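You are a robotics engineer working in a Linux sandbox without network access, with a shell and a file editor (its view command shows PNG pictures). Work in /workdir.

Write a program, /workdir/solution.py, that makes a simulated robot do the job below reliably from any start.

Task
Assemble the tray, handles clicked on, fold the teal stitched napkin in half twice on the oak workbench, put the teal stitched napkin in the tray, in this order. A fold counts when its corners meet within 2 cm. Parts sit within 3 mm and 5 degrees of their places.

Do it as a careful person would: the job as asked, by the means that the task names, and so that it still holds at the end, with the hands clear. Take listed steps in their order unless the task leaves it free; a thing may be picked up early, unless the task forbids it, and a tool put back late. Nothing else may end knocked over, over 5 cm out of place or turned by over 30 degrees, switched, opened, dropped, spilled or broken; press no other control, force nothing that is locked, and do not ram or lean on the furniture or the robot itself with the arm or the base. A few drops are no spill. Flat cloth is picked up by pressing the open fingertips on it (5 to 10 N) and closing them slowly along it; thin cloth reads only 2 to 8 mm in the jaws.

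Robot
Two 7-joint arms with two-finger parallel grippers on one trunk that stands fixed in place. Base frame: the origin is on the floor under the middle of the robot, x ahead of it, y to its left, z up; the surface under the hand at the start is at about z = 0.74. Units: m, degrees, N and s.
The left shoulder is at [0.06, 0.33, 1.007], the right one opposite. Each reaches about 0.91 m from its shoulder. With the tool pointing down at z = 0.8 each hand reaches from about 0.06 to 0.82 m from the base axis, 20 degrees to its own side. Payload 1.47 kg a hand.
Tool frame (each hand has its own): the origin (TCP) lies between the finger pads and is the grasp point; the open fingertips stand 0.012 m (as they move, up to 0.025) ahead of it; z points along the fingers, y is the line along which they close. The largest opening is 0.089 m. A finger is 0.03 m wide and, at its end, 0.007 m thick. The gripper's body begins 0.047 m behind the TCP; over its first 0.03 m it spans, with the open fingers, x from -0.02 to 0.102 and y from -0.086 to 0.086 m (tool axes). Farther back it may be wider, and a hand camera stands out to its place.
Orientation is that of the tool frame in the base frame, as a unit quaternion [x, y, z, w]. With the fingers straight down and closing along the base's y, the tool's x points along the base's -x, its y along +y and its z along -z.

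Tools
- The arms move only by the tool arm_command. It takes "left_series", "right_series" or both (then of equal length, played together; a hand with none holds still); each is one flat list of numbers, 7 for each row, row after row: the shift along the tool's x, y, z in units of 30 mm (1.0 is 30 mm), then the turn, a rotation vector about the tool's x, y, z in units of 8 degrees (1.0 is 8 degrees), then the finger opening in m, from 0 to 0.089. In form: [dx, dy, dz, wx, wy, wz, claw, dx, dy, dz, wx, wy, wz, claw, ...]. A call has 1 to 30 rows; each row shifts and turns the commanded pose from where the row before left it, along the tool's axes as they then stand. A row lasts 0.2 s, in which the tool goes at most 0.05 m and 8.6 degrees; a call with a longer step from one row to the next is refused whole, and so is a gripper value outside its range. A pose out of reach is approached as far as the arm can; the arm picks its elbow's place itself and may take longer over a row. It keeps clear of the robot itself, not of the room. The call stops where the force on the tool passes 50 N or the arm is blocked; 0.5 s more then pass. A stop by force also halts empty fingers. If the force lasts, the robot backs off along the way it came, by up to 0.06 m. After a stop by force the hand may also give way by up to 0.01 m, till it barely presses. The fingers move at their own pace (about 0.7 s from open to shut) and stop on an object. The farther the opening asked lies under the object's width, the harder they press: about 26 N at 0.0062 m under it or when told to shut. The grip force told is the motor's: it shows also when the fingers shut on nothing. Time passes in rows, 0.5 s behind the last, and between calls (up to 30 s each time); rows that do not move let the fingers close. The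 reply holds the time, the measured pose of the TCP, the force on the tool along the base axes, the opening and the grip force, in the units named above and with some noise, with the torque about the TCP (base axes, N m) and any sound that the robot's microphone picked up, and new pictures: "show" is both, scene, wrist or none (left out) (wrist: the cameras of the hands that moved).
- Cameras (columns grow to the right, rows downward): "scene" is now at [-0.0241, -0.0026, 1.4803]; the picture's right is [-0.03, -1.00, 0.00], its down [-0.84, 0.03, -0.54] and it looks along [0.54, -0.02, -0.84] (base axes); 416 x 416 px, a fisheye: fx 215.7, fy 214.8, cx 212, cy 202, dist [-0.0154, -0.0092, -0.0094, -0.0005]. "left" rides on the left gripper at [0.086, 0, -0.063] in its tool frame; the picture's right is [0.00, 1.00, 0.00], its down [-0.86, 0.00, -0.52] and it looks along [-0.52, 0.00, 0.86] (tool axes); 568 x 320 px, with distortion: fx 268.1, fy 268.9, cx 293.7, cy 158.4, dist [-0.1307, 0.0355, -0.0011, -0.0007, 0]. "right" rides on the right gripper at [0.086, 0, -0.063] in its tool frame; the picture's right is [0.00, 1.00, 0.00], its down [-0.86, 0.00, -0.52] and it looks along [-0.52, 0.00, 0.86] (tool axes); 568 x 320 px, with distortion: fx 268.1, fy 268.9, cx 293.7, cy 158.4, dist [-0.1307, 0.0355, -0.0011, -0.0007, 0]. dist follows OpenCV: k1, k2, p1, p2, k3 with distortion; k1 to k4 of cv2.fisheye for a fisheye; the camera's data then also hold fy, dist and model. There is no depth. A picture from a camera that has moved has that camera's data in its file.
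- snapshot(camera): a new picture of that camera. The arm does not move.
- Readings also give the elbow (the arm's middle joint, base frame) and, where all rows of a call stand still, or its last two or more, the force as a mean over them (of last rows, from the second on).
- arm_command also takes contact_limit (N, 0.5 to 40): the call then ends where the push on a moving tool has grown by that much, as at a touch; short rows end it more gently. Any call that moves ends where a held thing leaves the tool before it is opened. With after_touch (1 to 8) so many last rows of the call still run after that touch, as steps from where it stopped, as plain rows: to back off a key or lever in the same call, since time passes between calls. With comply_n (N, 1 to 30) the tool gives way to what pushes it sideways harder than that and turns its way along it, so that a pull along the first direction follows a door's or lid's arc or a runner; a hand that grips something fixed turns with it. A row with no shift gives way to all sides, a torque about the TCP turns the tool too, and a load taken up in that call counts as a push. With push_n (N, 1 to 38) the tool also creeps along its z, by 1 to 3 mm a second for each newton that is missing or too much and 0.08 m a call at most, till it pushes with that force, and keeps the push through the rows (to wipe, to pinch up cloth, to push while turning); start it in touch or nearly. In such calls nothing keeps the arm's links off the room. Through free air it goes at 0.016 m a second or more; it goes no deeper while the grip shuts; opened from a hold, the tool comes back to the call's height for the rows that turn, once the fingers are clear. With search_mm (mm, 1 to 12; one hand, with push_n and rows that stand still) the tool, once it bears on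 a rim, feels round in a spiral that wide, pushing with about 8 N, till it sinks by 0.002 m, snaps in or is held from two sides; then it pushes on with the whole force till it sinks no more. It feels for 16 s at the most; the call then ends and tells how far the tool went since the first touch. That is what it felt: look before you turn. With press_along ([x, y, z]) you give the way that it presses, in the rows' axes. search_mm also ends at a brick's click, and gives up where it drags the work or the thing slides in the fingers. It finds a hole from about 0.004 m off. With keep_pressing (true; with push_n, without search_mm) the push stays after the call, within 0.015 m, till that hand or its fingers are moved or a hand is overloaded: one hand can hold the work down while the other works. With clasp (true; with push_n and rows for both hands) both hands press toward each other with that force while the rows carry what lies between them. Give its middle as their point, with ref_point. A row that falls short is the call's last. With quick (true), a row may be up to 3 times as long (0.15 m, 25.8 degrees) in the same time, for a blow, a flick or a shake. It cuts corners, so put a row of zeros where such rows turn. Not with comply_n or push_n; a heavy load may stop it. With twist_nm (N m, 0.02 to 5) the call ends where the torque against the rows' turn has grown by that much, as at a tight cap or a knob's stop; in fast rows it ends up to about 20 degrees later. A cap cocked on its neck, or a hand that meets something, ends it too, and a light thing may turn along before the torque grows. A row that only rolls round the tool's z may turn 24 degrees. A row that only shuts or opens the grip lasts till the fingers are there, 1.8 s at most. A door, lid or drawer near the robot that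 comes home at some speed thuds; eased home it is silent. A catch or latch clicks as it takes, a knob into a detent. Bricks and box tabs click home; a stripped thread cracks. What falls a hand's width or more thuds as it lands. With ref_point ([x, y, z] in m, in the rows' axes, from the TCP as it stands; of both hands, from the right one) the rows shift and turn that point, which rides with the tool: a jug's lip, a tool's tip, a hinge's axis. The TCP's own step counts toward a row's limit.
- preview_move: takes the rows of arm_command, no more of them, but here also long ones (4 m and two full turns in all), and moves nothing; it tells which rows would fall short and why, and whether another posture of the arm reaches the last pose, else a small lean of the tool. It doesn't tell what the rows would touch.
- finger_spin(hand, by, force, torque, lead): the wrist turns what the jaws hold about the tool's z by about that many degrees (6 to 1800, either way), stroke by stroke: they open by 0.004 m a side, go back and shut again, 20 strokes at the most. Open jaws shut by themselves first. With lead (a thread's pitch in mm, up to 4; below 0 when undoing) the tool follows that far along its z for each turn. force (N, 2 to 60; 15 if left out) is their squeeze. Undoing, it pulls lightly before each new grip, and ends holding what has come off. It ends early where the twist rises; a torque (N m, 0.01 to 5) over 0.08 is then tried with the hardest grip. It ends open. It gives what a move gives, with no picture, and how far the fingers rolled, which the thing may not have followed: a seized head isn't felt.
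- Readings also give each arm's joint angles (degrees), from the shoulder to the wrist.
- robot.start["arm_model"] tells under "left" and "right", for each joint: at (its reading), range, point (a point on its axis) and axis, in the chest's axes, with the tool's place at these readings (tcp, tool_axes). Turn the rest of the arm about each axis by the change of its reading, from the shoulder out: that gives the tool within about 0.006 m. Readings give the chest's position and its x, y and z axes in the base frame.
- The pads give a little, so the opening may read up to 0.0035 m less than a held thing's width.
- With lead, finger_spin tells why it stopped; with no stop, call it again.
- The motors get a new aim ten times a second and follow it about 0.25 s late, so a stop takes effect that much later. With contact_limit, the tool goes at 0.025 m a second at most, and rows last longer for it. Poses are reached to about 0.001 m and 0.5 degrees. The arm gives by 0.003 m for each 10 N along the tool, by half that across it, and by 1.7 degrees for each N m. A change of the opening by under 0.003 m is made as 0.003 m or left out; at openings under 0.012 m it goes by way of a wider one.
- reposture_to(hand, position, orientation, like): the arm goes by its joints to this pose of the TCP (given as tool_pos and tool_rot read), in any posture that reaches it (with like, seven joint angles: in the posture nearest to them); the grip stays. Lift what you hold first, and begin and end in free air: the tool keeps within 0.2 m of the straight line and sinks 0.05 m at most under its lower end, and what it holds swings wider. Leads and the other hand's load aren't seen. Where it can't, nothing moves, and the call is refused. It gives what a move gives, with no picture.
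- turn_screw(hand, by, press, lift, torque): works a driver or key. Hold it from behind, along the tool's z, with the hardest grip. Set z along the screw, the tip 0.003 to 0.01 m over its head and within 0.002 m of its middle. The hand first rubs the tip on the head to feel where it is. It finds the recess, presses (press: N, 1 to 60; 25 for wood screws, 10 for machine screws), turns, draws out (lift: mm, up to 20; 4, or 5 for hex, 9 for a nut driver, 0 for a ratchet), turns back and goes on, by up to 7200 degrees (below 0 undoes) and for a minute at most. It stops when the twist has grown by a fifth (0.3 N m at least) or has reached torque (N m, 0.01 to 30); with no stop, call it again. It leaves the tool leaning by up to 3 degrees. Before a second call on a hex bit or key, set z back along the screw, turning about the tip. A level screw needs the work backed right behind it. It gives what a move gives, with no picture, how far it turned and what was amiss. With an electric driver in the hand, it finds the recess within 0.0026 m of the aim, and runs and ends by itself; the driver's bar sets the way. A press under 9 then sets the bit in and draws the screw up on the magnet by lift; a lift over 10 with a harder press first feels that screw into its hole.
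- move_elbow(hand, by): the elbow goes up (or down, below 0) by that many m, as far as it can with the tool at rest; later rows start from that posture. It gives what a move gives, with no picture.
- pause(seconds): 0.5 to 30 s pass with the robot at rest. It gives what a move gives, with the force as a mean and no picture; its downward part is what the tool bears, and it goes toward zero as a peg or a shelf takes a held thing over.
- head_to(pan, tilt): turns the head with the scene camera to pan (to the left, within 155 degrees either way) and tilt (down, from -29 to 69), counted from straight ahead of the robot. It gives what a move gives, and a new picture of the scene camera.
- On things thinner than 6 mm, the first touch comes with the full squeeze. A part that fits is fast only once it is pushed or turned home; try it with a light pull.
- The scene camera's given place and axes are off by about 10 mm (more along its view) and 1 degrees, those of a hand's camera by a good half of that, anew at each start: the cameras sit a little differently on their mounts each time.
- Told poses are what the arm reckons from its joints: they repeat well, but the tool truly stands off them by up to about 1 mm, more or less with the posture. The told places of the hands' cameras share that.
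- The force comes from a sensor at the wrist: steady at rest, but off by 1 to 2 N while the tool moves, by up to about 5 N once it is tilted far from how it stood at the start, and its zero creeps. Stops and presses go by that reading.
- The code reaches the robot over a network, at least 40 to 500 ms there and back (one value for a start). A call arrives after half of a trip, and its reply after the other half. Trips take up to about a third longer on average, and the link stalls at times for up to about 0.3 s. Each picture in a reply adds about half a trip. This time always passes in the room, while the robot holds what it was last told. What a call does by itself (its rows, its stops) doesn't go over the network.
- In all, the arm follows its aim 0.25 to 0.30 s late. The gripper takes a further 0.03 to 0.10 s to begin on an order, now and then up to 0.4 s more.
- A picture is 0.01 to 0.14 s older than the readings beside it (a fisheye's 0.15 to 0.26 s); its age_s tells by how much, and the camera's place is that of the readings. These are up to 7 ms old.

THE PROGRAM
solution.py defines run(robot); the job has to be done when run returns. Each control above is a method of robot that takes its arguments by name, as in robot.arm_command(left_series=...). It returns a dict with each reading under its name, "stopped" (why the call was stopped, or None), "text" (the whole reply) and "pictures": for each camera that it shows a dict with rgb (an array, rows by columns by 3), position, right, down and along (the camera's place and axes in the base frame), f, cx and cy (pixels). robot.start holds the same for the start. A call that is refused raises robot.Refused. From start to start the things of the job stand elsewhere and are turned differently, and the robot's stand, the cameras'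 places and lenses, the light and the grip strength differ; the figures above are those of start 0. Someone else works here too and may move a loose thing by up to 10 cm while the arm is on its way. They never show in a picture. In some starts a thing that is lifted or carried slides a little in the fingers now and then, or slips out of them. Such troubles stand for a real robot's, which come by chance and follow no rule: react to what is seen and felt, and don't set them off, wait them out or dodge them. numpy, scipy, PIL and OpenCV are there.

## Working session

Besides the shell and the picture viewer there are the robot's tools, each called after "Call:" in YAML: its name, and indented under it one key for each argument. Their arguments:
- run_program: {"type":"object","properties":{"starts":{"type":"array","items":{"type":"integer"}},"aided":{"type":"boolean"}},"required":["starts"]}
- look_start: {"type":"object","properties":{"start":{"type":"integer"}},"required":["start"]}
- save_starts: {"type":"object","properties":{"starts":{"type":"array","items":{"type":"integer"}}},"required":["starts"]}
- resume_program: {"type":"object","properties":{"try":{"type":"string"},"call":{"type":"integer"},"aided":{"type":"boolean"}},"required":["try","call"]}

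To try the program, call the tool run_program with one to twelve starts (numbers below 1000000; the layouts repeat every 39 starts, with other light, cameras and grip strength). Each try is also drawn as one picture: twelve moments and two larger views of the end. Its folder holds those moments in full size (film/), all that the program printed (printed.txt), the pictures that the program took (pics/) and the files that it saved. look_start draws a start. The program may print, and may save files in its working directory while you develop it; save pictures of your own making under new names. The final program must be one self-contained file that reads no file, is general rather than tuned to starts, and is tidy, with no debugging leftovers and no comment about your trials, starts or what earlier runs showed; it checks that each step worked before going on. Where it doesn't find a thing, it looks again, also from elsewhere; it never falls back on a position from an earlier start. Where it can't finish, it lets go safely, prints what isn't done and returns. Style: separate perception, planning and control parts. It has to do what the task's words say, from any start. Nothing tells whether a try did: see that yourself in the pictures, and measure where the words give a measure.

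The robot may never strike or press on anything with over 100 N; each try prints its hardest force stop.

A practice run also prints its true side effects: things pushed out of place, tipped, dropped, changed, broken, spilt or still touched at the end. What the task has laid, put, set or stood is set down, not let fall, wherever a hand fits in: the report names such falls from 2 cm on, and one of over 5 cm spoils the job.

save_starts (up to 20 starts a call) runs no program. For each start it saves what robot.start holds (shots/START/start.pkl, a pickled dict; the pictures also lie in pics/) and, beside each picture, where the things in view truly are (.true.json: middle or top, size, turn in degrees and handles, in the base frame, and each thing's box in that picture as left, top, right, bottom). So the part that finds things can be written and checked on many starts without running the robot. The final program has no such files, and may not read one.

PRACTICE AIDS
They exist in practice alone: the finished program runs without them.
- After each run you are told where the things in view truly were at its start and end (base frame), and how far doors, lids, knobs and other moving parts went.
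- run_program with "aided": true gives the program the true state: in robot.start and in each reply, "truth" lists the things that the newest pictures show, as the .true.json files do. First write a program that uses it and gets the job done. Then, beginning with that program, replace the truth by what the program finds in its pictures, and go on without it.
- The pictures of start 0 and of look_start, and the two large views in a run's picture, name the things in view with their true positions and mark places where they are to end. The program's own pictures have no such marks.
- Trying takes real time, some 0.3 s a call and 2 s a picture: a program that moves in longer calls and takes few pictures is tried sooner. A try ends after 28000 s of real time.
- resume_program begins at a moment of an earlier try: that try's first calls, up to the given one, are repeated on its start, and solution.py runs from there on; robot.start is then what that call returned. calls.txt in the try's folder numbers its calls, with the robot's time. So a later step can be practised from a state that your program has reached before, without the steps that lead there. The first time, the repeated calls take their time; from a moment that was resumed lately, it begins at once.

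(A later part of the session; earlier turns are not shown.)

View /workdir/dev/v.png

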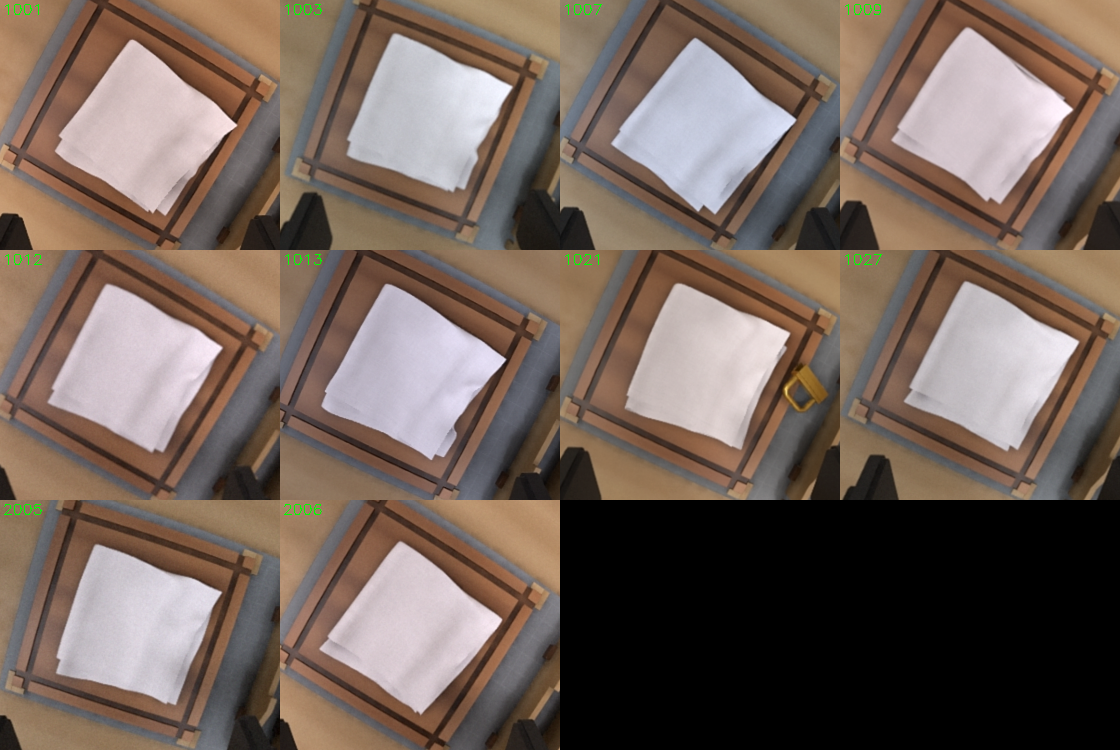

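```bash
cd /workdir && cat dev/build.sh && wc -l src/*.py && cat src/45_cloth_plan.py
```

```text
#!/bin/bash
# usage: build.sh            final build
#        build.sh dev [x.py] build with logging (and an experiment)
cd /workdir
if [ -z "$1" ]; then cat src/*.py > solution.py; else shift; cat src/*.py dev/devtools.py "$@" > solution.py; fi
cat src/*.py > dev/sol.py
python3 -m py_compile solution.py
   160 src/00_head.py
   119 src/10_kit.py
   226 src/20_camera.py
   403 src/30_find.py
    82 src/35_cloth.py
   275 src/40_plan.py
    65 src/45_cloth_plan.py
   220 src/50_control.py
   547 src/60_tray.py
   301 src/70_napkin.py
    24 src/90_run.py
  2422 total


# ======================================================================================
# Planning: the napkin
#
# The first fold is made by pinching the fold line and lifting it, so that the halves hang side
# by side, and trailing them down. For the second, one end is pinched and turned over on to the
# other; the hem that the pinch leaves is then stroked out.
# ======================================================================================
class Layout:
    """Where the napkin is folded: beside the board, near the bench's front edge."""

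    def __init__(self, kit, front):
        y = self.lane(kit)
        self.open = Pose([front + 0.2, y, CLOTH_LEVEL])
        self.first_crease = Pose([front + 0.185, y, CLOTH_LEVEL])

    @staticmethod
    def lane(kit):
        return Box(kit.pose, *Kit.BOARD).high[1] + 0.138


def tool_on(point, facing, opening):
    """The upright tool with its fingertips at the point."""
    return Pose(point + Z * fingertip_depth(opening), tool_axes(facing))


def plan_drape(fold_line, crease, drop, lean=10.0, trail=0.03):
    """Frames that the fold line goes through: up and over, down to the crease's place, and away when let go.

    The cloth hangs `drop` below the fingers, and it is laid along the crease frame's x.
    """
    def at(x, height, leaning=0.0):
        return crease @ Pose([x, 0.0, height], turn(Y, leaning))

    back, high = -drop - trail - 0.02, drop + 0.02
    start, swing = at(back, high), wrap(crease.yaw - fold_line.yaw)
    over = [Pose(at_level(fold_line.p + t * (start.p - fold_line.p), start.p[2]), turn(Z, fold_line.yaw + t * swing))
            for t in np.linspace(0.0, 1.0, 5)]
    down = [at(back + 0.005, drop + 0.004), at(back + 0.035, drop - 0.012), at(back + 0.035 + 0.6 * drop, 0.45 * drop, lean / 2),
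            at(0.01 - trail, 0.025, lean), at(-0.008, 0.016, lean), at(0.0, 0.008, lean)]
    return over, down, [at(0.04, 0.008, lean), at(0.045, 0.06)]


def plan_turnover(start, end, stages, lean=20.0):
    """Frames on the arch over which a pinched end goes; the stages run from 0 to 1."""
    height = 0.45 * length(end.p - start.p)
    return [Pose(start.p + (end.p - start.p) * (1 - np.cos(t * np.pi)) / 2 + Z * (height * np.sin(t * np.pi) + 0.01 * t),
                 start.R @ turn(Y, -lean * t)) for t in stages]


def plan_carry(reach, square, lowest, kit):
    """The tool's poses for taking the folded napkin up, over the tray, and for setting it down on the tray's floor.

    The pinch gathers it into a ridge along its second crease, close to the four loose corners so that they keep together.
    One finger bears on the very edge of the lowest layer, `lowest` from the crease; farther in, it would not take it along.
    The far end droops, and is trailed out on the way down.
    """
    aside = np.clip(square.size[1] / 2 - lowest + 8.5 * MM + WIDE_OPEN / 2, -0.014, 0.014)
    take = tool_on(square.frame([-36 * MM, aside, 2.5 * MM]), square.frame.yaw, WIDE_OPEN)
    hold = tool_on(np.array([-36 * MM, np.clip(aside, -5 * MM, 5 * MM), 4 * MM]), 0, WIDE_OPEN)
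    gives = [kit.pose @ Pose(Z * Kit.FLOOR, turn(Z, 90 * k)) @ hold for k in range(4)]
    give = min(gives, key=lambda give: abs(reach.roll(give))
               + 60 * (not keeps_clear(give(gripper_outline(WIDE_OPEN)), kit.uprights(), 4 * MM)))
    return take, (give @ Pose(-8 * MM * X)).raised(0.145), give
```

```bash
cd /workdir && cat src/70_napkin.py src/90_run.py
```

```text
# ======================================================================================
# The job: the napkin
# ======================================================================================
class NapkinFolder:
    """Draws the napkin near, folds it with both hands, again with the left one, and lays it in the tray."""

    ATTEMPTS = 20
    FINE = 0.025  # the finger opening for pinching one layer
    BIAS = {"left": -0.5 * MM, "right": -2 * MM}
    # For pinching the end of two layers, in turn: the opening, the way in from the end, and the length the hem takes up.
    END_PINCHES = [(0.052, 0.034, 5.5 * MM), (0.04, 0.03, 11 * MM), (0.06, 0.038, 9 * MM)]
    # Jaws that stop between these widths are propped apart by a crumple, and the lower layer is loose.
    # They are opened a little and shut again, which draws some more cloth in.
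    PROPPED, REOPEN, DRAWN_IN = (5.3 * MM, 7.3 * MM), 0.018, 3.5 * MM
    STROKE, FLAT = 5, 0.92
    STROKES = [(0.0, 0.027), (-0.04, 0.032), (0.04, 0.032)]

    def __init__(self, place, scout):
        self.place, self.scout, self.link = place, scout, place.link
        self.left, self.right = place.left, place.right
        self.layout = self.side = self.lowest = self.last_seen = None
        self.half, self.strokes, self.pinches, self.end_pinches = 0.0, [], {}, itertools.cycle(self.END_PINCHES)

    @property
    def kit(self):
        return self.place.kit

    # ---- the steps --------------------------------------------------------------------
    def fold(self):
        self.retry(self.next_fold)

    def put_in_tray(self):
        self.retry(self.next_carry)

    def retry(self, step):
        """Repeat a step until it tells that all is done, letting go after each mishap."""
        reason = "the napkin would not lie as it should"
        for _ in range(self.ATTEMPTS):
            try:
                if step():
                    return
            except Mishap as mishap:
                print(f"Mishap: {mishap}.")
                reason = mishap
                self.let_go()
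        raise Failed(reason)

    def next_fold(self):
        """Look at the napkin and do what is due; tells whether it is folded twice."""
        self.place.park(self.right)
        if not self.layout:
            y = Layout.lane(self.kit)
            view = self.place.look_at(self.left, np.array([0.32, y, BENCH_LEVEL]), 0.32, 0)
            self.layout = Layout(self.kit, bench_front(view, y))
        outline = self.find()
        self.side = self.side or np.sqrt(outline.area)
        if outline.covers([self.side, self.side], 0.02):
            off = self.layout.open.inv() @ outline.frame
            if length(off.p) > 0.012 or abs(off.yaw) > 5:
                self.draw(outline, self.layout.open)
            else:
                self.fold_first(outline)
        elif outline.covers([self.side / 2, self.side], 0.025):
            self.fold_second(outline)
        elif self.is_quartered(outline):
            self.lowest = self.lowest or outline.size[1]  # until it is stroked out, the lowest layer is the widest
            if not self.strokes:
                return True
            aside, inset = self.strokes.pop(0)
            self.stroke(self.left, outline.frame @ Pose([aside, outline.size[1] / 2 - inset, 0.0]))
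        else:
            raise Failed("the napkin lies crumpled")
        return False

    def next_carry(self):
        """Take the folded napkin to the tray, unless it lies there; tells whether it does."""
        self.place.park(self.left)
        self.scout.locate_tray()
        view = self.place.look_at(self.right, self.kit.pose(Z * Kit.FLOOR), 0.26)
        outline = find_outline(view, self.kit, self.kit.level + Kit.FLOOR + 3 * MM)
        if outline and np.abs(self.kit.pose.inv()(outline.frame.p)[:2]).max() < 0.1:
            if not self.is_quartered(outline) or np.abs(self.kit.pose.inv()(outline.edge)[:, :2]).max() > Kit.WALL_AT + 5 * MM:
                raise Failed("the napkin does not lie flat in the tray")
            return True
        self.place.park(self.right)
        square = self.find()
        if not self.is_quartered(square):
            raise Failed("the napkin has come unfolded")
        self.carry(square)
        return False

    # ---- looking ----------------------------------------------------------------------
    def find(self):
        """The napkin's whole outline, seen from straight above."""
        y = Layout.lane(self.kit)
        places = [[self.kit.pose.p[0], y + 0.05], [0.45, y], [0.42, 0.0], [0.72, y + 0.1], [0.45, y + 0.2], [0.4, -0.15]]
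        for target in ([] if self.last_seen is None else [self.last_seen]) + places:
            distance = 0.3 if target is self.last_seen else 0.4
            for _ in range(3):
                outline = find_outline(self.place.look_at(self.left, at_level(target, CLOTH_LEVEL), distance, 0), self.kit)
                if outline is None:
                    break
                is_centred = length(outline.frame.p[:2] - target[:2]) < 0.04
                target = outline.frame.p
                if outline.is_whole and is_centred:
                    self.last_seen = target
                    return outline
                distance = 0.3 if outline.is_whole else 0.4
        raise Mishap("the napkin is not in sight")

    def is_quartered(self, outline):
        return outline.covers([self.side / 2, self.side / 2], 0.035, 0.72)

    @staticmethod
    def is_left_behind(view, end):
        """Whether cloth still lies where the near half of a lifted end lay."""
        return cloth_share(view, end(np.mgrid[-0.045:-0.015:7j, 0.0:0.05:11j, 0:0:1j].reshape(3, -1).T)) > 0.15

    def outline_in(self, view):
        outline = find_outline(view, self.kit)
        if outline is None:
            raise Mishap("the napkin is not where it was")
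        return outline

    # ---- working the cloth --------------------------------------------------------------
    def draw(self, outline, goal):
        """Press the open fingers on the napkin's near edge and slide it to the goal."""
        arm, hold = self.left, tool_on(X * (0.022 - outline.size[0] / 2), 0, WIDE_OPEN)
        self.hover(arm, outline.frame @ hold, WIDE_OPEN)
        arm.move((outline.frame @ hold).raised(3 * MM))
        arm.press_down(4)
        end = goal @ hold
        arm.move(Pose(at_level(end.p, arm.pose.p[2]), end.R), step=0.012, push_n=4)
        self.rise([arm], 0.05)
        self.last_seen = goal.p

    def fold_first(self, outline):
        frame, reach = outline.frame, outline.size[1] / 2 - 0.018
        tools = {}
        for arm, y in ((self.left, reach), (self.right, -reach)):
            guess = outline.centred(frame @ Pose(Y * y))
            self.hover(arm, tool_on(guess.p, frame.yaw + 90, self.FINE), self.FINE)
            middle = self.outline_in(arm.look()).centred(guess)
            if length(middle.p - guess.p) > 5 * MM:
                raise Mishap("the napkin is not where it was")
            tools[arm] = tool_on(middle(X * self.BIAS[arm.hand]), frame.yaw + 90, self.FINE)
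        self.pinch(tools, 8)
        if min(arm.width for arm in tools) < 0.8 * MM:
            raise Mishap("a hand got no hold of the napkin")
        self.drape(tools, frame, self.layout.first_crease, self.FINE)

    def fold_second(self, outline):
        arm, line, (opening, flap, slack) = self.left, outline.centre_line(), next(self.end_pinches)
        shown = outline.extent(line)
        half = self.half = max(self.half, shown)  # an end that was let go again may lie in waves
        self.hover(arm, tool_on(line(X * (shown - flap)), line.yaw - 90, opening), opening)
        end = self.outline_in(arm.look()).extent(line)
        if abs(end - shown) > 6 * MM:
            raise Mishap("the napkin is not where it was")
        start = line @ Pose(X * (end - flap))
        self.pinch({arm: tool_on(start.p, line.yaw - 90, opening)}, 10)
        if self.clear_crumple(arm):
            slack -= self.DRAWN_IN
        hold = start.inv() @ arm.pose

        def goal(rest):
            """Where the pinch belongs when so much of the strip lies ahead of it."""
            return start @ Pose([2 * (half - rest) + slack, 2 * MM, 0.0])

        def follow(frames):
            arm.move(*[frame @ hold for frame in frames], step=0.012, rest=2)

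        rising = plan_turnover(start, goal(2 * shown - flap - opening / 2), [0.1, 0.2, 0.35, 0.5, 0.65])
        follow(rising)
        view = arm.look()
        if self.is_left_behind(view, line @ Pose(X * end)):
            follow([*rising[::-1], start.raised(3 * MM)])
            self.unpinch(drift=-0.5)
            raise Mishap("a layer of the napkin stayed behind")
        over = goal(end - flap + self.outline_in(view).extent(line.reversed()))
        follow(plan_turnover(start, over, [0.8, 0.9, 1.0]))
        self.unclasp(0.03)
        arm.move((over @ hold).shifted(0.06 * Z - 0.01 * line.R[:, 0]), step=0.008)
        self.last_seen, self.strokes = line(-X * half / 2), list(self.STROKES)

    def stroke(self, arm, start):
        """Pin the quartered napkin at the start with one fingertip, and sweep the other out over its loose ends."""
        tool = tool_on(start(4 * MM * Z), start.yaw, 0.012)
        self.hover(arm, tool, 0.012)
        arm.move(tool.raised(4 * MM))
        self.spread([arm], WIDE_OPEN, 0.5, 6 * MM)

    def carry(self, square):
        plans = {arm: plan_carry(arm.reach, square, self.lowest, self.kit) for arm in (self.left, self.right)}
        arm = max(plans, key=lambda arm: min(arm.reach.spare(pose) for pose in plans[arm]))
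        take, over, give = plans[arm]
        self.place.park(self.place.other(arm))
        self.hover(arm, take, WIDE_OPEN)
        if not square.is_shown_by(arm.look()):
            raise Mishap("the napkin is not where it was")
        self.pinch({arm: take}, 6, 4 * MM)
        if arm.width < 2 * MM:
            raise Mishap("the hand got no hold of the napkin")
        give, believed = give.raised(arm.pose.p[2] - take.p[2]), self.kit.pose
        arm.move(Pose(at_level(arm.pose.p, over.p[2]), arm.pose.R), over, step=0.02, rest=3)
        self.scout.track_tray([arm.look()])
        over, give = (self.kit.pose @ believed.inv() @ pose for pose in (over, give))
        arm.move(Pose(at_level(over.p, give.p[2] + 0.06), give.R), step=0.012)
        if arm.feel_towards(give.raised(5 * MM), 5, 5 * MM) and arm.pose.p[2] > give.p[2] + 0.015:
            arm.move(over, step=0.012)
            raise Mishap("the hand met something on the way into the tray")
        self.unpinch()
        self.rise([arm], 0.06)
        self.smooth_in_tray(arm, heading(give.R[:, 0]), square.area)

    def smooth_in_tray(self, arm, facing, area):
        """Stroke out the ridge that the pinch may have left; the napkin then covers less than it did on the bench."""
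        floor = Pose(self.kit.pose(Z * (Kit.FLOOR + 1.5 * MM)), turn(Z, facing))
        outline = find_outline(self.place.look_at(arm, floor.p, 0.26), self.kit, floor.p[2] + 1.5 * MM)
        if outline and outline.area < self.FLAT * area:
            self.stroke(arm, floor @ Pose([-0.04, 0.03, 0.0]))
            self.rise([arm], 0.06)

    def hover(self, arm, tool, opening):
        arm.opening = opening
        for _ in range(2):
            self.place.travel(arm, tool.raised(0.04), rest=2)
            if not arm.is_wound_up:
                break

    def rise(self, arms, height):
        self.link.move({arm: [arm.pose.raised(height)] for arm in arms})

    def work_fingers(self, arms, openings, **options):
        self.link.play({arm: [[0.0] * 6 + [float(opening)] for opening in openings] for arm in arms}, **options)
        for arm in arms:
            arm.opening = float(openings[-1])

    def pinch(self, tools, push, pace=3 * MM):
        opening = next(iter(tools)).opening
        self.link.move({arm: [tool.raised(0.02), tool.raised(4 * MM)] for arm, tool in tools.items()})
        self.work_fingers(tools, [opening] * 5, push_n=push)
        self.work_fingers(tools, [*np.arange(opening - pace, 0.011, -pace), 0.0, 0.0, 0.0], push_n=push)
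        self.pinches = {arm: (arm.pose, opening) for arm in tools}

    def clear_crumple(self, arm):
        """Work the fingers while a crumple props them apart; tells whether that was needed."""
        openings = [*np.arange(0.012, self.REOPEN, 4 * MM), *np.arange(self.REOPEN, 0.011, -3 * MM), 0.0, 0.0, 0.0]
        count = 0
        while count < 3 and self.PROPPED[0] < arm.width < self.PROPPED[1]:
            self.work_fingers([arm], openings, push_n=10)
            count += 1
        return count > 0

    def spread(self, arms, wide, drift, pace):
        """Press the fingertips down, open them, and lift them; the tool drifts along its y by a share of the opening."""
        openings = np.linspace(0.012, wide, int((wide - 0.012) / pace) + 2)
        self.work_fingers(arms, [next(iter(arms)).opening] * 5, push_n=self.STROKE)
        shift = drift * (openings[1] - openings[0]) / 0.03
        rows = [[0.0, shift, 0.0, 0.0, 0.0, 0.0, opening] for opening in openings[1:]] + [[0.0] * 6 + [wide]]
        self.link.play({arm: rows for arm in arms}, push_n=self.STROKE)
        for arm in arms:
            arm.opening = wide
        self.rise(arms, 0.03)

    def unpinch(self, drift=0.0):
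        """Undo the pinches on what lies under them: the opening fingertips smooth the cloth out again."""
        pinches, self.pinches = self.pinches, {}
        self.spread(pinches, min(max(opening for _, opening in pinches.values()) + 0.015, WIDE_OPEN), drift, 4 * MM)

    def unclasp(self, opening):
        """Let the pinched cloth go just above where it is to lie."""
        pinches, self.pinches = self.pinches, {}
        self.work_fingers(pinches, [opening] * 4)

    def drape(self, arms, fold_line, crease, opening):
        """Lift the pinched fold line, trail the cloth down with its crease at the given place, and let go."""
        holds = {arm: fold_line.inv() @ arm.pose for arm in arms}
        holds = {arm: hold.shifted(Y * np.sign(hold.p[1]) * 1.5 * MM) for arm, hold in holds.items()}

        def follow(frames, **options):
            self.link.move({arm: [frame @ hold for frame in frames] for arm, hold in holds.items()}, **options)

        over, down, away = plan_drape(fold_line, crease, self.side / 2 + 4 * MM - 0.4 * opening)
        self.last_seen = crease(-X * self.side / 4)
        follow(over, step=0.02, rest=3)
        follow(down, step=0.015, rest=1)
        self.unclasp(0.025)
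        follow(away, step=0.01)

    def let_go(self):
        """Bring what the fingers hold back to where they took it, smooth it out there, and lift the hands."""
        if self.pinches:
            self.link.move({arm: [Pose(at_level(pose.p, max(arm.pose.p[2], pose.p[2])), pose.R), pose.raised(2 * MM)]
                            for arm, (pose, _) in self.pinches.items()}, step=0.012)
            self.unpinch()
        low = [arm for arm in (self.left, self.right) if arm.pose.p[2] < BENCH_LEVEL + 0.05]
        if low:
            self.rise(low, 0.04)


# ======================================================================================
# The job as a whole
# ======================================================================================
def run(robot):
    place = Workplace(robot)
    scout = Scout(place)
    tray, napkin = TrayBuilder(place, scout), NapkinFolder(place, scout)
    steps = [("looking over the bench", tray.survey), ("fitting the tray's sides", tray.fit_sides),
             ("clicking the handles on", tray.fit_handles), ("folding the napkin twice", napkin.fold),
             ("putting the napkin in the tray", napkin.put_in_tray), ("checking the tray", tray.inspect)]
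    try:
        while steps:
            steps[0][1]()
            steps.pop(0)
        print("Done: the tray is assembled and the folded napkin lies in it.")
    except (Failed, Mishap) as reason:
        print(f"Stopped: {reason}. Not done: {', '.join(name for name, _ in steps)}.")
    for wind_down in (napkin.let_go, tray.let_go, lambda: place.park(place.right)):
        try:
            wind_down()
        except Mishap as mishap:
            print(f"While letting go: {mishap}.")
```

```bash
cd /workdir && sed -i 's/- lowest + 8.5 \* MM + WIDE_OPEN/- lowest + 10 * MM + WIDE_OPEN/' src/45_cloth_plan.py && sed -i 's/STROKE, FLAT = 5, 0.92/STROKE, FLAT = 5, 0.9/' src/70_napkin.py && grep -n "10 \* MM + WIDE" src/45_cloth_plan.py && dev/build.sh && wc -l solution.py && cp -r src dev/src_078
```

```text
59:    aside = np.clip(square.size[1] / 2 - lowest + 10 * MM + WIDE_OPEN / 2, -0.014, 0.014)
2422 solution.py
```

Call:
run_program:
  starts: [2012,2013,2014,2015,2016,2017,2018,2019,2020,2021,2022,2023]

```text
start 2012: the program ran to its end; ended at 701 s after 348 calls; force stops 0; side effects: none; picture: runs/078_start2012/film.png
truly, at the start (base frame, m): notched tray side middle [0.688, -0.32, 0.767], turned 0.0 degrees; plain tray side middle [0.688, -0.366, 0.763], turned 0.0 degrees; notched tray side middle [0.688, -0.412, 0.767], turned 0.0 degrees; plain tray side middle [0.688, -0.458, 0.763], turned 0.0 degrees; brass handle middle [0.713, -0.552, 0.75], turned 174.0 degrees; brass handle middle [0.61, -0.568, 0.748], turned -13.0 degrees; teal stitched napkin middle [0.71, 0.139, 0.741], its own corners [[0.853, 0.031, 0.741], [0.821, 0.273, 0.742], [0.576, 0.243, 0.741], [0.608, 0.001, 0.743]], 100% lying open; oak workbench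 top [0.698, -0.49, 0.74], turned -90.0 degrees; tray top [0.688, -0.175, 0.754], turned -90.0 degrees
truly, at the end (base frame, m): notched tray side middle [0.69, -0.09, 0.771], turned 0.0 degrees; plain tray side middle [0.773, -0.173, 0.767], turned 90.0 degrees; notched tray side middle [0.69, -0.257, 0.771], turned 0.0 degrees; plain tray side middle [0.607, -0.173, 0.767], turned 90.0 degrees; teal stitched napkin middle [0.691, -0.164, 0.759], its own corners [[0.634, -0.219, 0.756], [0.629, -0.211, 0.759], [0.629, -0.218, 0.76], [0.629, -0.213, 0.757]], 26% lying open; oak workbench top [0.698, -0.49, 0.74], turned -90.0 degrees; tray top [0.69, -0.174, 0.754], turned -90.0 degrees; tray parts board middle [0.689, -0.31, 0.751], turned -90.0 degrees
Done: the tray is assembled and the folded napkin lies in it.

start 2013: the program ran to its end; ended at 645 s after 349 calls; force stops 0; side effects: none; picture: runs/078_start2013/film.png
truly, at the start (base frame, m): notched tray side middle [0.688, -0.12, 0.767], turned 0.0 degrees; plain tray side middle [0.688, -0.166, 0.763], turned 0.0 degrees; notched tray side middle [0.688, -0.212, 0.767], turned 0.0 degrees; plain tray side middle [0.688, -0.258, 0.763], turned 0.0 degrees; brass handle middle [0.737, -0.444, 0.744], turned -126.0 degrees; brass handle middle [0.594, -0.146, 0.75], turned -5.0 degrees; teal stitched napkin middle [0.624, 0.328, 0.741], its own corners [[0.778, 0.238, 0.741], [0.718, 0.475, 0.742], [0.478, 0.415, 0.741], [0.539, 0.179, 0.743]], 100% lying open; oak workbench top [0.698, -0.29, 0.74], turned -90.0 degrees; tray top [0.688, 0.025, 0.754], turned -90.0 degrees; napkin tray middle [0.688, 0.025, 0.75], turned -90.0 degrees
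truly, at the end (base frame, m): notched tray side middle [0.69, 0.109, 0.771], turned 0.0 degrees; plain tray side middle [0.773, 0.026, 0.767], turned 90.0 degrees; notched tray side middle [0.69, -0.058, 0.771], turned 0.0 degrees; plain tray side middle [0.607, 0.026, 0.767], turned 90.0 degrees; brass handle middle [0.69, -0.057, 0.792], turned 180.0 degrees; brass handle middle [0.69, 0.109, 0.792], turned 180.0 degrees; teal stitched napkin middle [0.691, 0.033, 0.759], its own corners [[0.633, -0.016, 0.756], [0.627, -0.012, 0.76], [0.627, -0.019, 0.758], [0.627, -0.009, 0.756]], 26% lying open; oak workbench top [0.698, -0.29, 0.74], turned -90.0 degrees; tray top [0.69, 0.025, 0.754], turned -90.0 degrees
Done: the tray is assembled and the folded napkin lies in it.

start 2014: the program ran to its end; ended at 638 s after 378 calls; force stops 0; side effects: none; picture: runs/078_start2014/film.png
truly, at the start (base frame, m): notched tray side middle [0.588, -0.17, 0.767], turned 0.0 degrees; plain tray side middle [0.588, -0.216, 0.763], turned 0.0 degrees; notched tray side middle [0.588, -0.262, 0.767], turned 0.0 degrees; plain tray side middle [0.588, -0.308, 0.763], turned 0.0 degrees; brass handle middle [0.686, -0.337, 0.75], turned 147.0 degrees; brass handle middle [0.585, -0.354, 0.75], turned 128.0 degrees; teal stitched napkin middle [0.555, 0.284, 0.741], its own corners [[0.631, 0.122, 0.741], [0.716, 0.351, 0.742], [0.485, 0.439, 0.741], [0.4, 0.21, 0.743]], 100% lying open; oak workbench top [0.598, -0.34, 0.74], turned -90.0 degrees; tray top [0.588, -0.025, 0.754], turned -90.0 degrees; napkin tray middle [0.588, -0.025, 0.75], turned -90.0 degrees
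truly, at the end (base frame, m): notched tray side middle [0.589, 0.058, 0.771], turned 0.0 degrees; plain tray side middle [0.672, -0.026, 0.767], turned 90.0 degrees; notched tray side middle [0.589, -0.109, 0.771], turned 0.0 degrees; plain tray side middle [0.506, -0.026, 0.767], turned 90.0 degrees; teal stitched napkin middle [0.591, -0.026, 0.759], its own corners [[0.539, -0.083, 0.756], [0.529, -0.079, 0.762], [0.53, -0.086, 0.758], [0.533, -0.075, 0.756]], 26% lying open; oak workbench top [0.598, -0.34, 0.74], turned -90.0 degrees; tray top [0.589, -0.025, 0.754], turned -90.0 degrees; tray parts board middle [0.588, -0.159, 0.751], turned -90.0 degrees
Mishap: a handle slipped out of the fingers.
Done: the tray is assembled and the folded napkin lies in it.

start 2015: the program ran to its end; ended at 673 s after 349 calls; force stops 0; side effects: none; picture: runs/078_start2015/film.png
truly, at the start (base frame, m): notched tray side middle [0.688, -0.12, 0.767], turned 0.0 degrees; plain tray side middle [0.688, -0.166, 0.763], turned 0.0 degrees; notched tray side middle [0.688, -0.212, 0.767], turned 0.0 degrees; plain tray side middle [0.688, -0.258, 0.763], turned 0.0 degrees; brass handle middle [0.76, -0.419, 0.744], turned 0.0 degrees; brass handle middle [0.618, -0.29, 0.75], turned -179.0 degrees; teal stitched napkin middle [0.702, 0.335, 0.741], its own corners [[0.848, 0.231, 0.741], [0.809, 0.472, 0.742], [0.565, 0.435, 0.741], [0.603, 0.194, 0.743]], 100% lying open; oak workbench top [0.698, -0.29, 0.74], turned -90.0 degrees; tray top [0.688, 0.025, 0.754], turned -90.0 degrees; napkin tray middle [0.688, 0.025, 0.75], turned -90.0 degrees
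truly, at the end (base frame, m): notched tray side middle [0.69, 0.11, 0.771], turned 0.0 degrees; plain tray side middle [0.773, 0.027, 0.767], turned 90.0 degrees; notched tray side middle [0.69, -0.057, 0.771], turned 0.0 degrees; plain tray side middle [0.606, 0.027, 0.767], turned 90.0 degrees; brass handle middle [0.69, -0.057, 0.792], turned 180.0 degrees; brass handle middle [0.69, 0.11, 0.792], turned 180.0 degrees; teal stitched napkin middle [0.692, 0.029, 0.76], its own corners [[0.634, -0.026, 0.756], [0.63, -0.016, 0.758], [0.631, -0.026, 0.758], [0.629, -0.02, 0.756]], 26% lying open; oak workbench top [0.698, -0.29, 0.74], turned -90.0 degrees; tray top [0.689, 0.026, 0.754], turned -90.0 degrees
Mishap: the fingers missed a handle.
Done: the tray is assembled and the folded napkin lies in it.

start 2016: the program ran to its end; ended at 651 s after 339 calls; force stops 0; side effects: none; picture: runs/078_start2016/film.png
truly, at the start (base frame, m): notched tray side middle [0.588, -0.27, 0.767], turned 0.0 degrees; plain tray side middle [0.588, -0.316, 0.763], turned 0.0 degrees; notched tray side middle [0.588, -0.362, 0.767], turned 0.0 degrees; plain tray side middle [0.588, -0.408, 0.763], turned 0.0 degrees; brass handle middle [0.739, -0.293, 0.744], turned -80.0 degrees; brass handle middle [0.529, -0.515, 0.749], turned -16.0 degrees; teal stitched napkin middle [0.591, 0.172, 0.741], its own corners [[0.704, 0.033, 0.741], [0.731, 0.275, 0.742], [0.486, 0.306, 0.741], [0.459, 0.063, 0.743]], 100% lying open; oak workbench top [0.598, -0.44, 0.74], turned -90.0 degrees; tray top [0.588, -0.125, 0.754], turned -90.0 degrees; tray parts board middle [0.588, -0.26, 0.751], turned -90.0 degrees; napkin tray middle [0.588, -0.125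, 0.75], turned -90.0 degrees
truly, at the end (base frame, m): notched tray side middle [0.59, -0.041, 0.771], turned 0.0 degrees; plain tray side middle [0.673, -0.125, 0.767], turned 90.0 degrees; notched tray side middle [0.59, -0.208, 0.771], turned 0.0 degrees; plain tray side middle [0.507, -0.125, 0.767], turned 90.0 degrees; teal stitched napkin middle [0.592, -0.124, 0.759], its own corners [[0.535, -0.183, 0.755], [0.531, -0.178, 0.762], [0.535, -0.187, 0.76], [0.529, -0.176, 0.757]], 27% lying open; oak workbench top [0.598, -0.44, 0.74], turned -90.0 degrees; tray top [0.59, -0.124, 0.754], turned -90.0 degrees; tray parts board middle [0.589, -0.26, 0.751], turned -90.0 degrees; reel stand leaflet middle [0.856, 0.68, 1.133], turned -90.0 degrees; sample book leaflet middle [0.856, 0.68, 0.833], turned -90.0 degrees
Done: the tray is assembled and the folded napkin lies in it.

start 2017: the program ran to its end; ended at 734 s after 364 calls; force stops 0; side effects: none; picture: runs/078_start2017/film.png
truly, at the start (base frame, m): notched tray side middle [0.688, -0.22, 0.767], turned 0.0 degrees; plain tray side middle [0.688, -0.266, 0.763], turned 0.0 degrees; notched tray side middle [0.688, -0.312, 0.767], turned 0.0 degrees; plain tray side middle [0.688, -0.358, 0.763], turned 0.0 degrees; brass handle middle [0.774, -0.397, 0.75], turned 38.0 degrees; brass handle middle [0.612, -0.443, 0.75], turned -71.0 degrees; teal stitched napkin middle [0.705, 0.242, 0.741], its own corners [[0.85, 0.137, 0.741], [0.813, 0.378, 0.742], [0.568, 0.343, 0.741], [0.606, 0.101, 0.743]], 100% lying open; oak workbench top [0.698, -0.39, 0.74], turned -90.0 degrees; tray top [0.688, -0.075, 0.754], turned -90.0 degrees
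truly, at the end (base frame, m): notched tray side middle [0.689, 0.008, 0.771], turned 0.0 degrees; plain tray side middle [0.773, -0.076, 0.767], turned 90.0 degrees; notched tray side middle [0.689, -0.159, 0.771], turned 0.0 degrees; plain tray side middle [0.606, -0.076, 0.767], turned 90.0 degrees; teal stitched napkin middle [0.682, -0.084, 0.759], its own corners [[0.626, -0.131, 0.755], [0.626, -0.137, 0.759], [0.623, -0.141, 0.757], [0.623, -0.14, 0.756]], 26% lying open; oak workbench top [0.698, -0.39, 0.74], turned -90.0 degrees; tray top [0.689, -0.075, 0.754], turned -90.0 degrees; tray parts board middle [0.688, -0.21, 0.751], turned -90.0 degrees
Mishap: a handle slipped out of the fingers.
Mishap: a handle slipped out of the fingers.
Done: the tray is assembled and the folded napkin lies in it.

start 2018: the program ran to its end; ended at 682 s after 389 calls; force stops 0; side effects: none; picture: runs/078_start2018/film.png
truly, at the start (base frame, m): notched tray side middle [0.688, -0.22, 0.767], turned 0.0 degrees; plain tray side middle [0.688, -0.266, 0.763], turned 0.0 degrees; notched tray side middle [0.688, -0.312, 0.767], turned 0.0 degrees; plain tray side middle [0.688, -0.358, 0.763], turned 0.0 degrees; brass handle middle [0.71, -0.245, 0.75], turned -4.0 degrees; brass handle middle [0.662, -0.449, 0.75], turned -177.0 degrees; teal stitched napkin middle [0.642, 0.267, 0.741], its own corners [[0.789, 0.165, 0.741], [0.748, 0.405, 0.742], [0.504, 0.367, 0.741], [0.545, 0.126, 0.743]], 100% lying open; oak workbench top [0.698, -0.39, 0.74], turned -90.0 degrees; tray top [0.688, -0.075, 0.754], turned -90.0 degrees; tray parts board middle [0.688, -0.21, 0.751], turned -90.0 degrees; napkin tray middle [0.688, -0.075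, 0.75], turned -90.0 degrees
truly, at the end (base frame, m): notched tray side middle [0.69, 0.01, 0.771], turned 0.0 degrees; plain tray side middle [0.773, -0.073, 0.767], turned 90.0 degrees; notched tray side middle [0.69, -0.157, 0.771], turned 0.0 degrees; plain tray side middle [0.606, -0.074, 0.767], turned 90.0 degrees; teal stitched napkin middle [0.69, -0.075, 0.76], its own corners [[0.634, -0.132, 0.758], [0.626, -0.115, 0.758], [0.628, -0.125, 0.76], [0.629, -0.124, 0.759]], 25% lying open; oak workbench top [0.698, -0.39, 0.74], turned -90.0 degrees; tray top [0.689, -0.074, 0.754], turned -90.0 degrees; tray parts board middle [0.689, -0.21, 0.751], turned -90.0 degrees
Mishap: the left hand did not make out the tray's base.
Done: the tray is assembled and the folded napkin lies in it.

start 2019: the program ran to its end; ended at 637 s after 354 calls; force stops 0; side effects: none; picture: runs/078_start2019/film.png
truly, at the start (base frame, m): notched tray side middle [0.588, -0.17, 0.767], turned 0.0 degrees; plain tray side middle [0.588, -0.216, 0.763], turned 0.0 degrees; notched tray side middle [0.588, -0.262, 0.767], turned 0.0 degrees; plain tray side middle [0.588, -0.308, 0.763], turned 0.0 degrees; brass handle middle [0.655, -0.389, 0.75], turned -174.0 degrees; brass handle middle [0.554, -0.129, 0.757], turned 118.0 degrees; teal stitched napkin middle [0.611, 0.319, 0.741], its own corners [[0.754, 0.211, 0.741], [0.722, 0.453, 0.742], [0.476, 0.423, 0.741], [0.509, 0.181, 0.743]], 100% lying open; oak workbench top [0.598, -0.34, 0.74], turned -90.0 degrees; tray top [0.588, -0.025, 0.754], turned -90.0 degrees; tray parts board middle [0.588, -0.16, 0.751], turned -90.0 degrees; napkin tray middle [0.588, -0.025,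 0.75], turned -90.0 degrees
truly, at the end (base frame, m): notched tray side middle [0.59, 0.059, 0.771], turned 0.0 degrees; plain tray side middle [0.673, -0.025, 0.767], turned 90.0 degrees; notched tray side middle [0.59, -0.108, 0.771], turned 0.0 degrees; plain tray side middle [0.506, -0.025, 0.767], turned 90.0 degrees; teal stitched napkin middle [0.589, -0.018, 0.76], its own corners [[0.535, -0.076, 0.757], [0.529, -0.062, 0.759], [0.529, -0.069, 0.759], [0.528, -0.067, 0.758]], 25% lying open; oak workbench top [0.598, -0.34, 0.74], turned -90.0 degrees; tray top [0.589, -0.024, 0.754], turned -90.0 degrees; tray parts board middle [0.588, -0.158, 0.751], turned -90.0 degrees
Done: the tray is assembled and the folded napkin lies in it.

start 2020: the program ran to its end; ended at 807 s after 425 calls; force stops 0; side effects: none; picture: runs/078_start2020/film.png
truly, at the start (base frame, m): notched tray side middle [0.638, -0.22, 0.767], turned 0.0 degrees; plain tray side middle [0.638, -0.266, 0.763], turned 0.0 degrees; notched tray side middle [0.638, -0.312, 0.767], turned 0.0 degrees; plain tray side middle [0.638, -0.358, 0.763], turned 0.0 degrees; brass handle middle [0.674, -0.178, 0.756], turned -19.0 degrees; brass handle middle [0.605, -0.447, 0.75], turned 98.0 degrees; teal stitched napkin middle [0.663, 0.198, 0.741], its own corners [[0.808, 0.093, 0.741], [0.771, 0.334, 0.742], [0.526, 0.299, 0.741], [0.564, 0.058, 0.743]], 100% lying open; oak workbench top [0.648, -0.39, 0.74], turned -90.0 degrees; tray top [0.638, -0.075, 0.754], turned -90.0 degrees; napkin tray middle [0.638, -0.075, 0.75], turned -90.0 degrees
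truly, at the end (base frame, m): plain tray side middle [0.723, -0.075, 0.767], turned 90.0 degrees; notched tray side middle [0.64, -0.159, 0.771], turned 0.0 degrees; plain tray side middle [0.556, -0.075, 0.767], turned 90.0 degrees; teal stitched napkin middle [0.64, -0.074, 0.76], its own corners [[0.589, -0.134, 0.756], [0.584, -0.13, 0.762], [0.586, -0.137, 0.76], [0.583, -0.128, 0.758]], 26% lying open; oak workbench top [0.648, -0.39, 0.74], turned -90.0 degrees; tray top [0.64, -0.075, 0.754], turned -90.0 degrees; tray parts board middle [0.639, -0.209, 0.751], turned -90.0 degrees
Mishap: a handle slipped out of the fingers.
Done: the tray is assembled and the folded napkin lies in it.

start 2021: the program ran to its end; ended at 710 s after 379 calls; force stops 0; side effects: none; picture: runs/078_start2021/film.png
truly, at the start (base frame, m): notched tray side middle [0.638, -0.12, 0.767], turned 0.0 degrees; plain tray side middle [0.638, -0.166, 0.763], turned 0.0 degrees; notched tray side middle [0.638, -0.212, 0.767], turned 0.0 degrees; plain tray side middle [0.638, -0.258, 0.763], turned 0.0 degrees; brass handle middle [0.678, -0.37, 0.748], turned -46.0 degrees; brass handle middle [0.52, -0.303, 0.748], turned -78.0 degrees; teal stitched napkin middle [0.581, 0.319, 0.741], its own corners [[0.732, 0.224, 0.741], [0.68, 0.462, 0.742], [0.438, 0.412, 0.741], [0.491, 0.173, 0.743]], 100% lying open; oak workbench top [0.648, -0.29, 0.74], turned -90.0 degrees; tray top [0.638, 0.025, 0.754], turned -90.0 degrees; napkin tray middle [0.638, 0.025, 0.75], turned -90.0 degrees; tray parts board middle [0.638, -0.11, 0.751], turned -90.0 degrees
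truly, at the end (base frame, m): notched tray side middle [0.64, 0.11, 0.771], turned 0.0 degrees; plain tray side middle [0.723, 0.026, 0.767], turned 90.0 degrees; notched tray side middle [0.64, -0.057, 0.771], turned 0.0 degrees; plain tray side middle [0.556, 0.027, 0.767], turned 90.0 degrees; brass handle middle [0.64, 0.11, 0.792], turned 180.0 degrees; brass handle middle [0.64, -0.057, 0.792], turned 180.0 degrees; teal stitched napkin middle [0.64, 0.027, 0.759], its own corners [[0.581, -0.027, 0.755], [0.579, -0.022, 0.76], [0.578, -0.025, 0.758], [0.576, -0.02, 0.756]], 27% lying open; oak workbench top [0.648, -0.29, 0.74], turned -90.0 degrees; tray top [0.639, 0.026, 0.754], turned -90.0 degrees
Mishap: a handle slipped out of the fingers.
Done: the tray is assembled and the folded napkin lies in it.

start 2022: the program ran to its end; ended at 692 s after 352 calls; force stops 0; side effects: none; picture: runs/078_start2022/film.png
truly, at the start (base frame, m): notched tray side middle [0.638, -0.17, 0.767], turned 0.0 degrees; plain tray side middle [0.638, -0.216, 0.763], turned 0.0 degrees; notched tray side middle [0.638, -0.262, 0.767], turned 0.0 degrees; plain tray side middle [0.638, -0.308, 0.763], turned 0.0 degrees; brass handle middle [0.688, -0.238, 0.764], turned -4.0 degrees; brass handle middle [0.568, -0.393, 0.75], turned -41.0 degrees; teal stitched napkin middle [0.648, 0.294, 0.741], its own corners [[0.814, 0.229, 0.741], [0.718, 0.453, 0.742], [0.49, 0.358, 0.741], [0.586, 0.134, 0.743]], 100% lying open; oak workbench top [0.648, -0.34, 0.74], turned -90.0 degrees; tray top [0.638, -0.025, 0.754], turned -90.0 degrees; tray parts board middle [0.638, -0.16, 0.751], turned -90.0 degrees; napkin tray middle [0.638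, -0.025, 0.75], turned -90.0 degrees
truly, at the end (base frame, m): notched tray side middle [0.64, 0.059, 0.771], turned 0.0 degrees; plain tray side middle [0.723, -0.025, 0.767], turned 90.0 degrees; notched tray side middle [0.64, -0.108, 0.771], turned 0.0 degrees; plain tray side middle [0.556, -0.025, 0.767], turned 90.0 degrees; teal stitched napkin middle [0.635, -0.024, 0.758], its own corners [[0.56, -0.072, 0.758], [0.567, -0.054, 0.762], [0.572, -0.056, 0.758], [0.578, -0.082, 0.765]], 27% lying open; oak workbench top [0.648, -0.34, 0.74], turned -90.0 degrees; tray top [0.639, -0.024, 0.754], turned -90.0 degrees
Mishap: a layer of the napkin stayed behind.
Done: the tray is assembled and the folded napkin lies in it.

start 2023: the program ran to its end; ended at 330 s after 179 calls; force stops 0; side effects: nt right is still touched; picture: runs/078_start2023/film.png
truly, at the start (base frame, m): notched tray side middle [0.588, -0.17, 0.767], turned 0.0 degrees; plain tray side middle [0.588, -0.216, 0.763], turned 0.0 degrees; notched tray side middle [0.588, -0.262, 0.767], turned 0.0 degrees; plain tray side middle [0.588, -0.308, 0.763], turned 0.0 degrees; brass handle middle [0.648, -0.483, 0.744], turned 136.0 degrees; brass handle middle [0.53, -0.418, 0.748], turned 174.0 degrees; teal stitched napkin middle [0.615, 0.316, 0.741], its own corners [[0.74, 0.188, 0.741], [0.745, 0.432, 0.742], [0.498, 0.439, 0.741], [0.493, 0.195, 0.743]], 100% lying open; oak workbench top [0.598, -0.34, 0.74], turned -90.0 degrees; tray top [0.588, -0.025, 0.754], turned -90.0 degrees; tray parts board middle [0.588, -0.16, 0.751], turned -90.0 degrees; napkin tray middle [0.588, -0.025, 0.75], turned -90.0 degrees
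truly, at the end (base frame, m): notched tray side middle [0.59, 0.059, 0.771], turned 0.0 degrees; plain tray side middle [0.673, -0.025, 0.767], turned 90.0 degrees; notched tray side middle [0.359, -0.181, 0.804], turned 0.0 degrees; plain tray side middle [0.506, -0.025, 0.767], turned 90.0 degrees; brass handle middle [0.53, -0.418, 0.748], turned 174.0 degrees; teal stitched napkin middle [0.615, 0.316, 0.741], its own corners [[0.74, 0.188, 0.741], [0.745, 0.432, 0.742], [0.498, 0.439, 0.741], [0.493, 0.195, 0.743]], 100% lying open; oak workbench top [0.598, -0.34, 0.74], turned -90.0 degrees; tray top [0.589, -0.024, 0.754], turned -90.0 degrees; tray parts board middle [0.588, -0.16, 0.751], turned -90.0 degrees; napkin tray middle [0.589, -0.024, 0.75], turned -90.0 degrees
Mishap: a notched side slipped out of the fingers.
Mishap: the arm fell short of a pose.
Mishap: the arm fell short of a pose.
Mishap: the arm fell short of a pose.
Mishap: the arm fell short of a pose.
Mishap: the arm fell short of a pose.
Mishap: the arm fell short of a pose.
Mishap: the arm fell short of a pose.
Mishap: the arm fell short of a pose.
Mishap: the arm fell short of a pose.
Mishap: the arm fell short of a pose.
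Mishap: the arm fell short of a pose.
Stopped: the arm fell short of a pose. Not done: fitting the tray's sides, clicking the handles on, folding the napkin twice, putting the napkin in the tray, checking the tray.
While letting go: the arm fell short of a pose.
```

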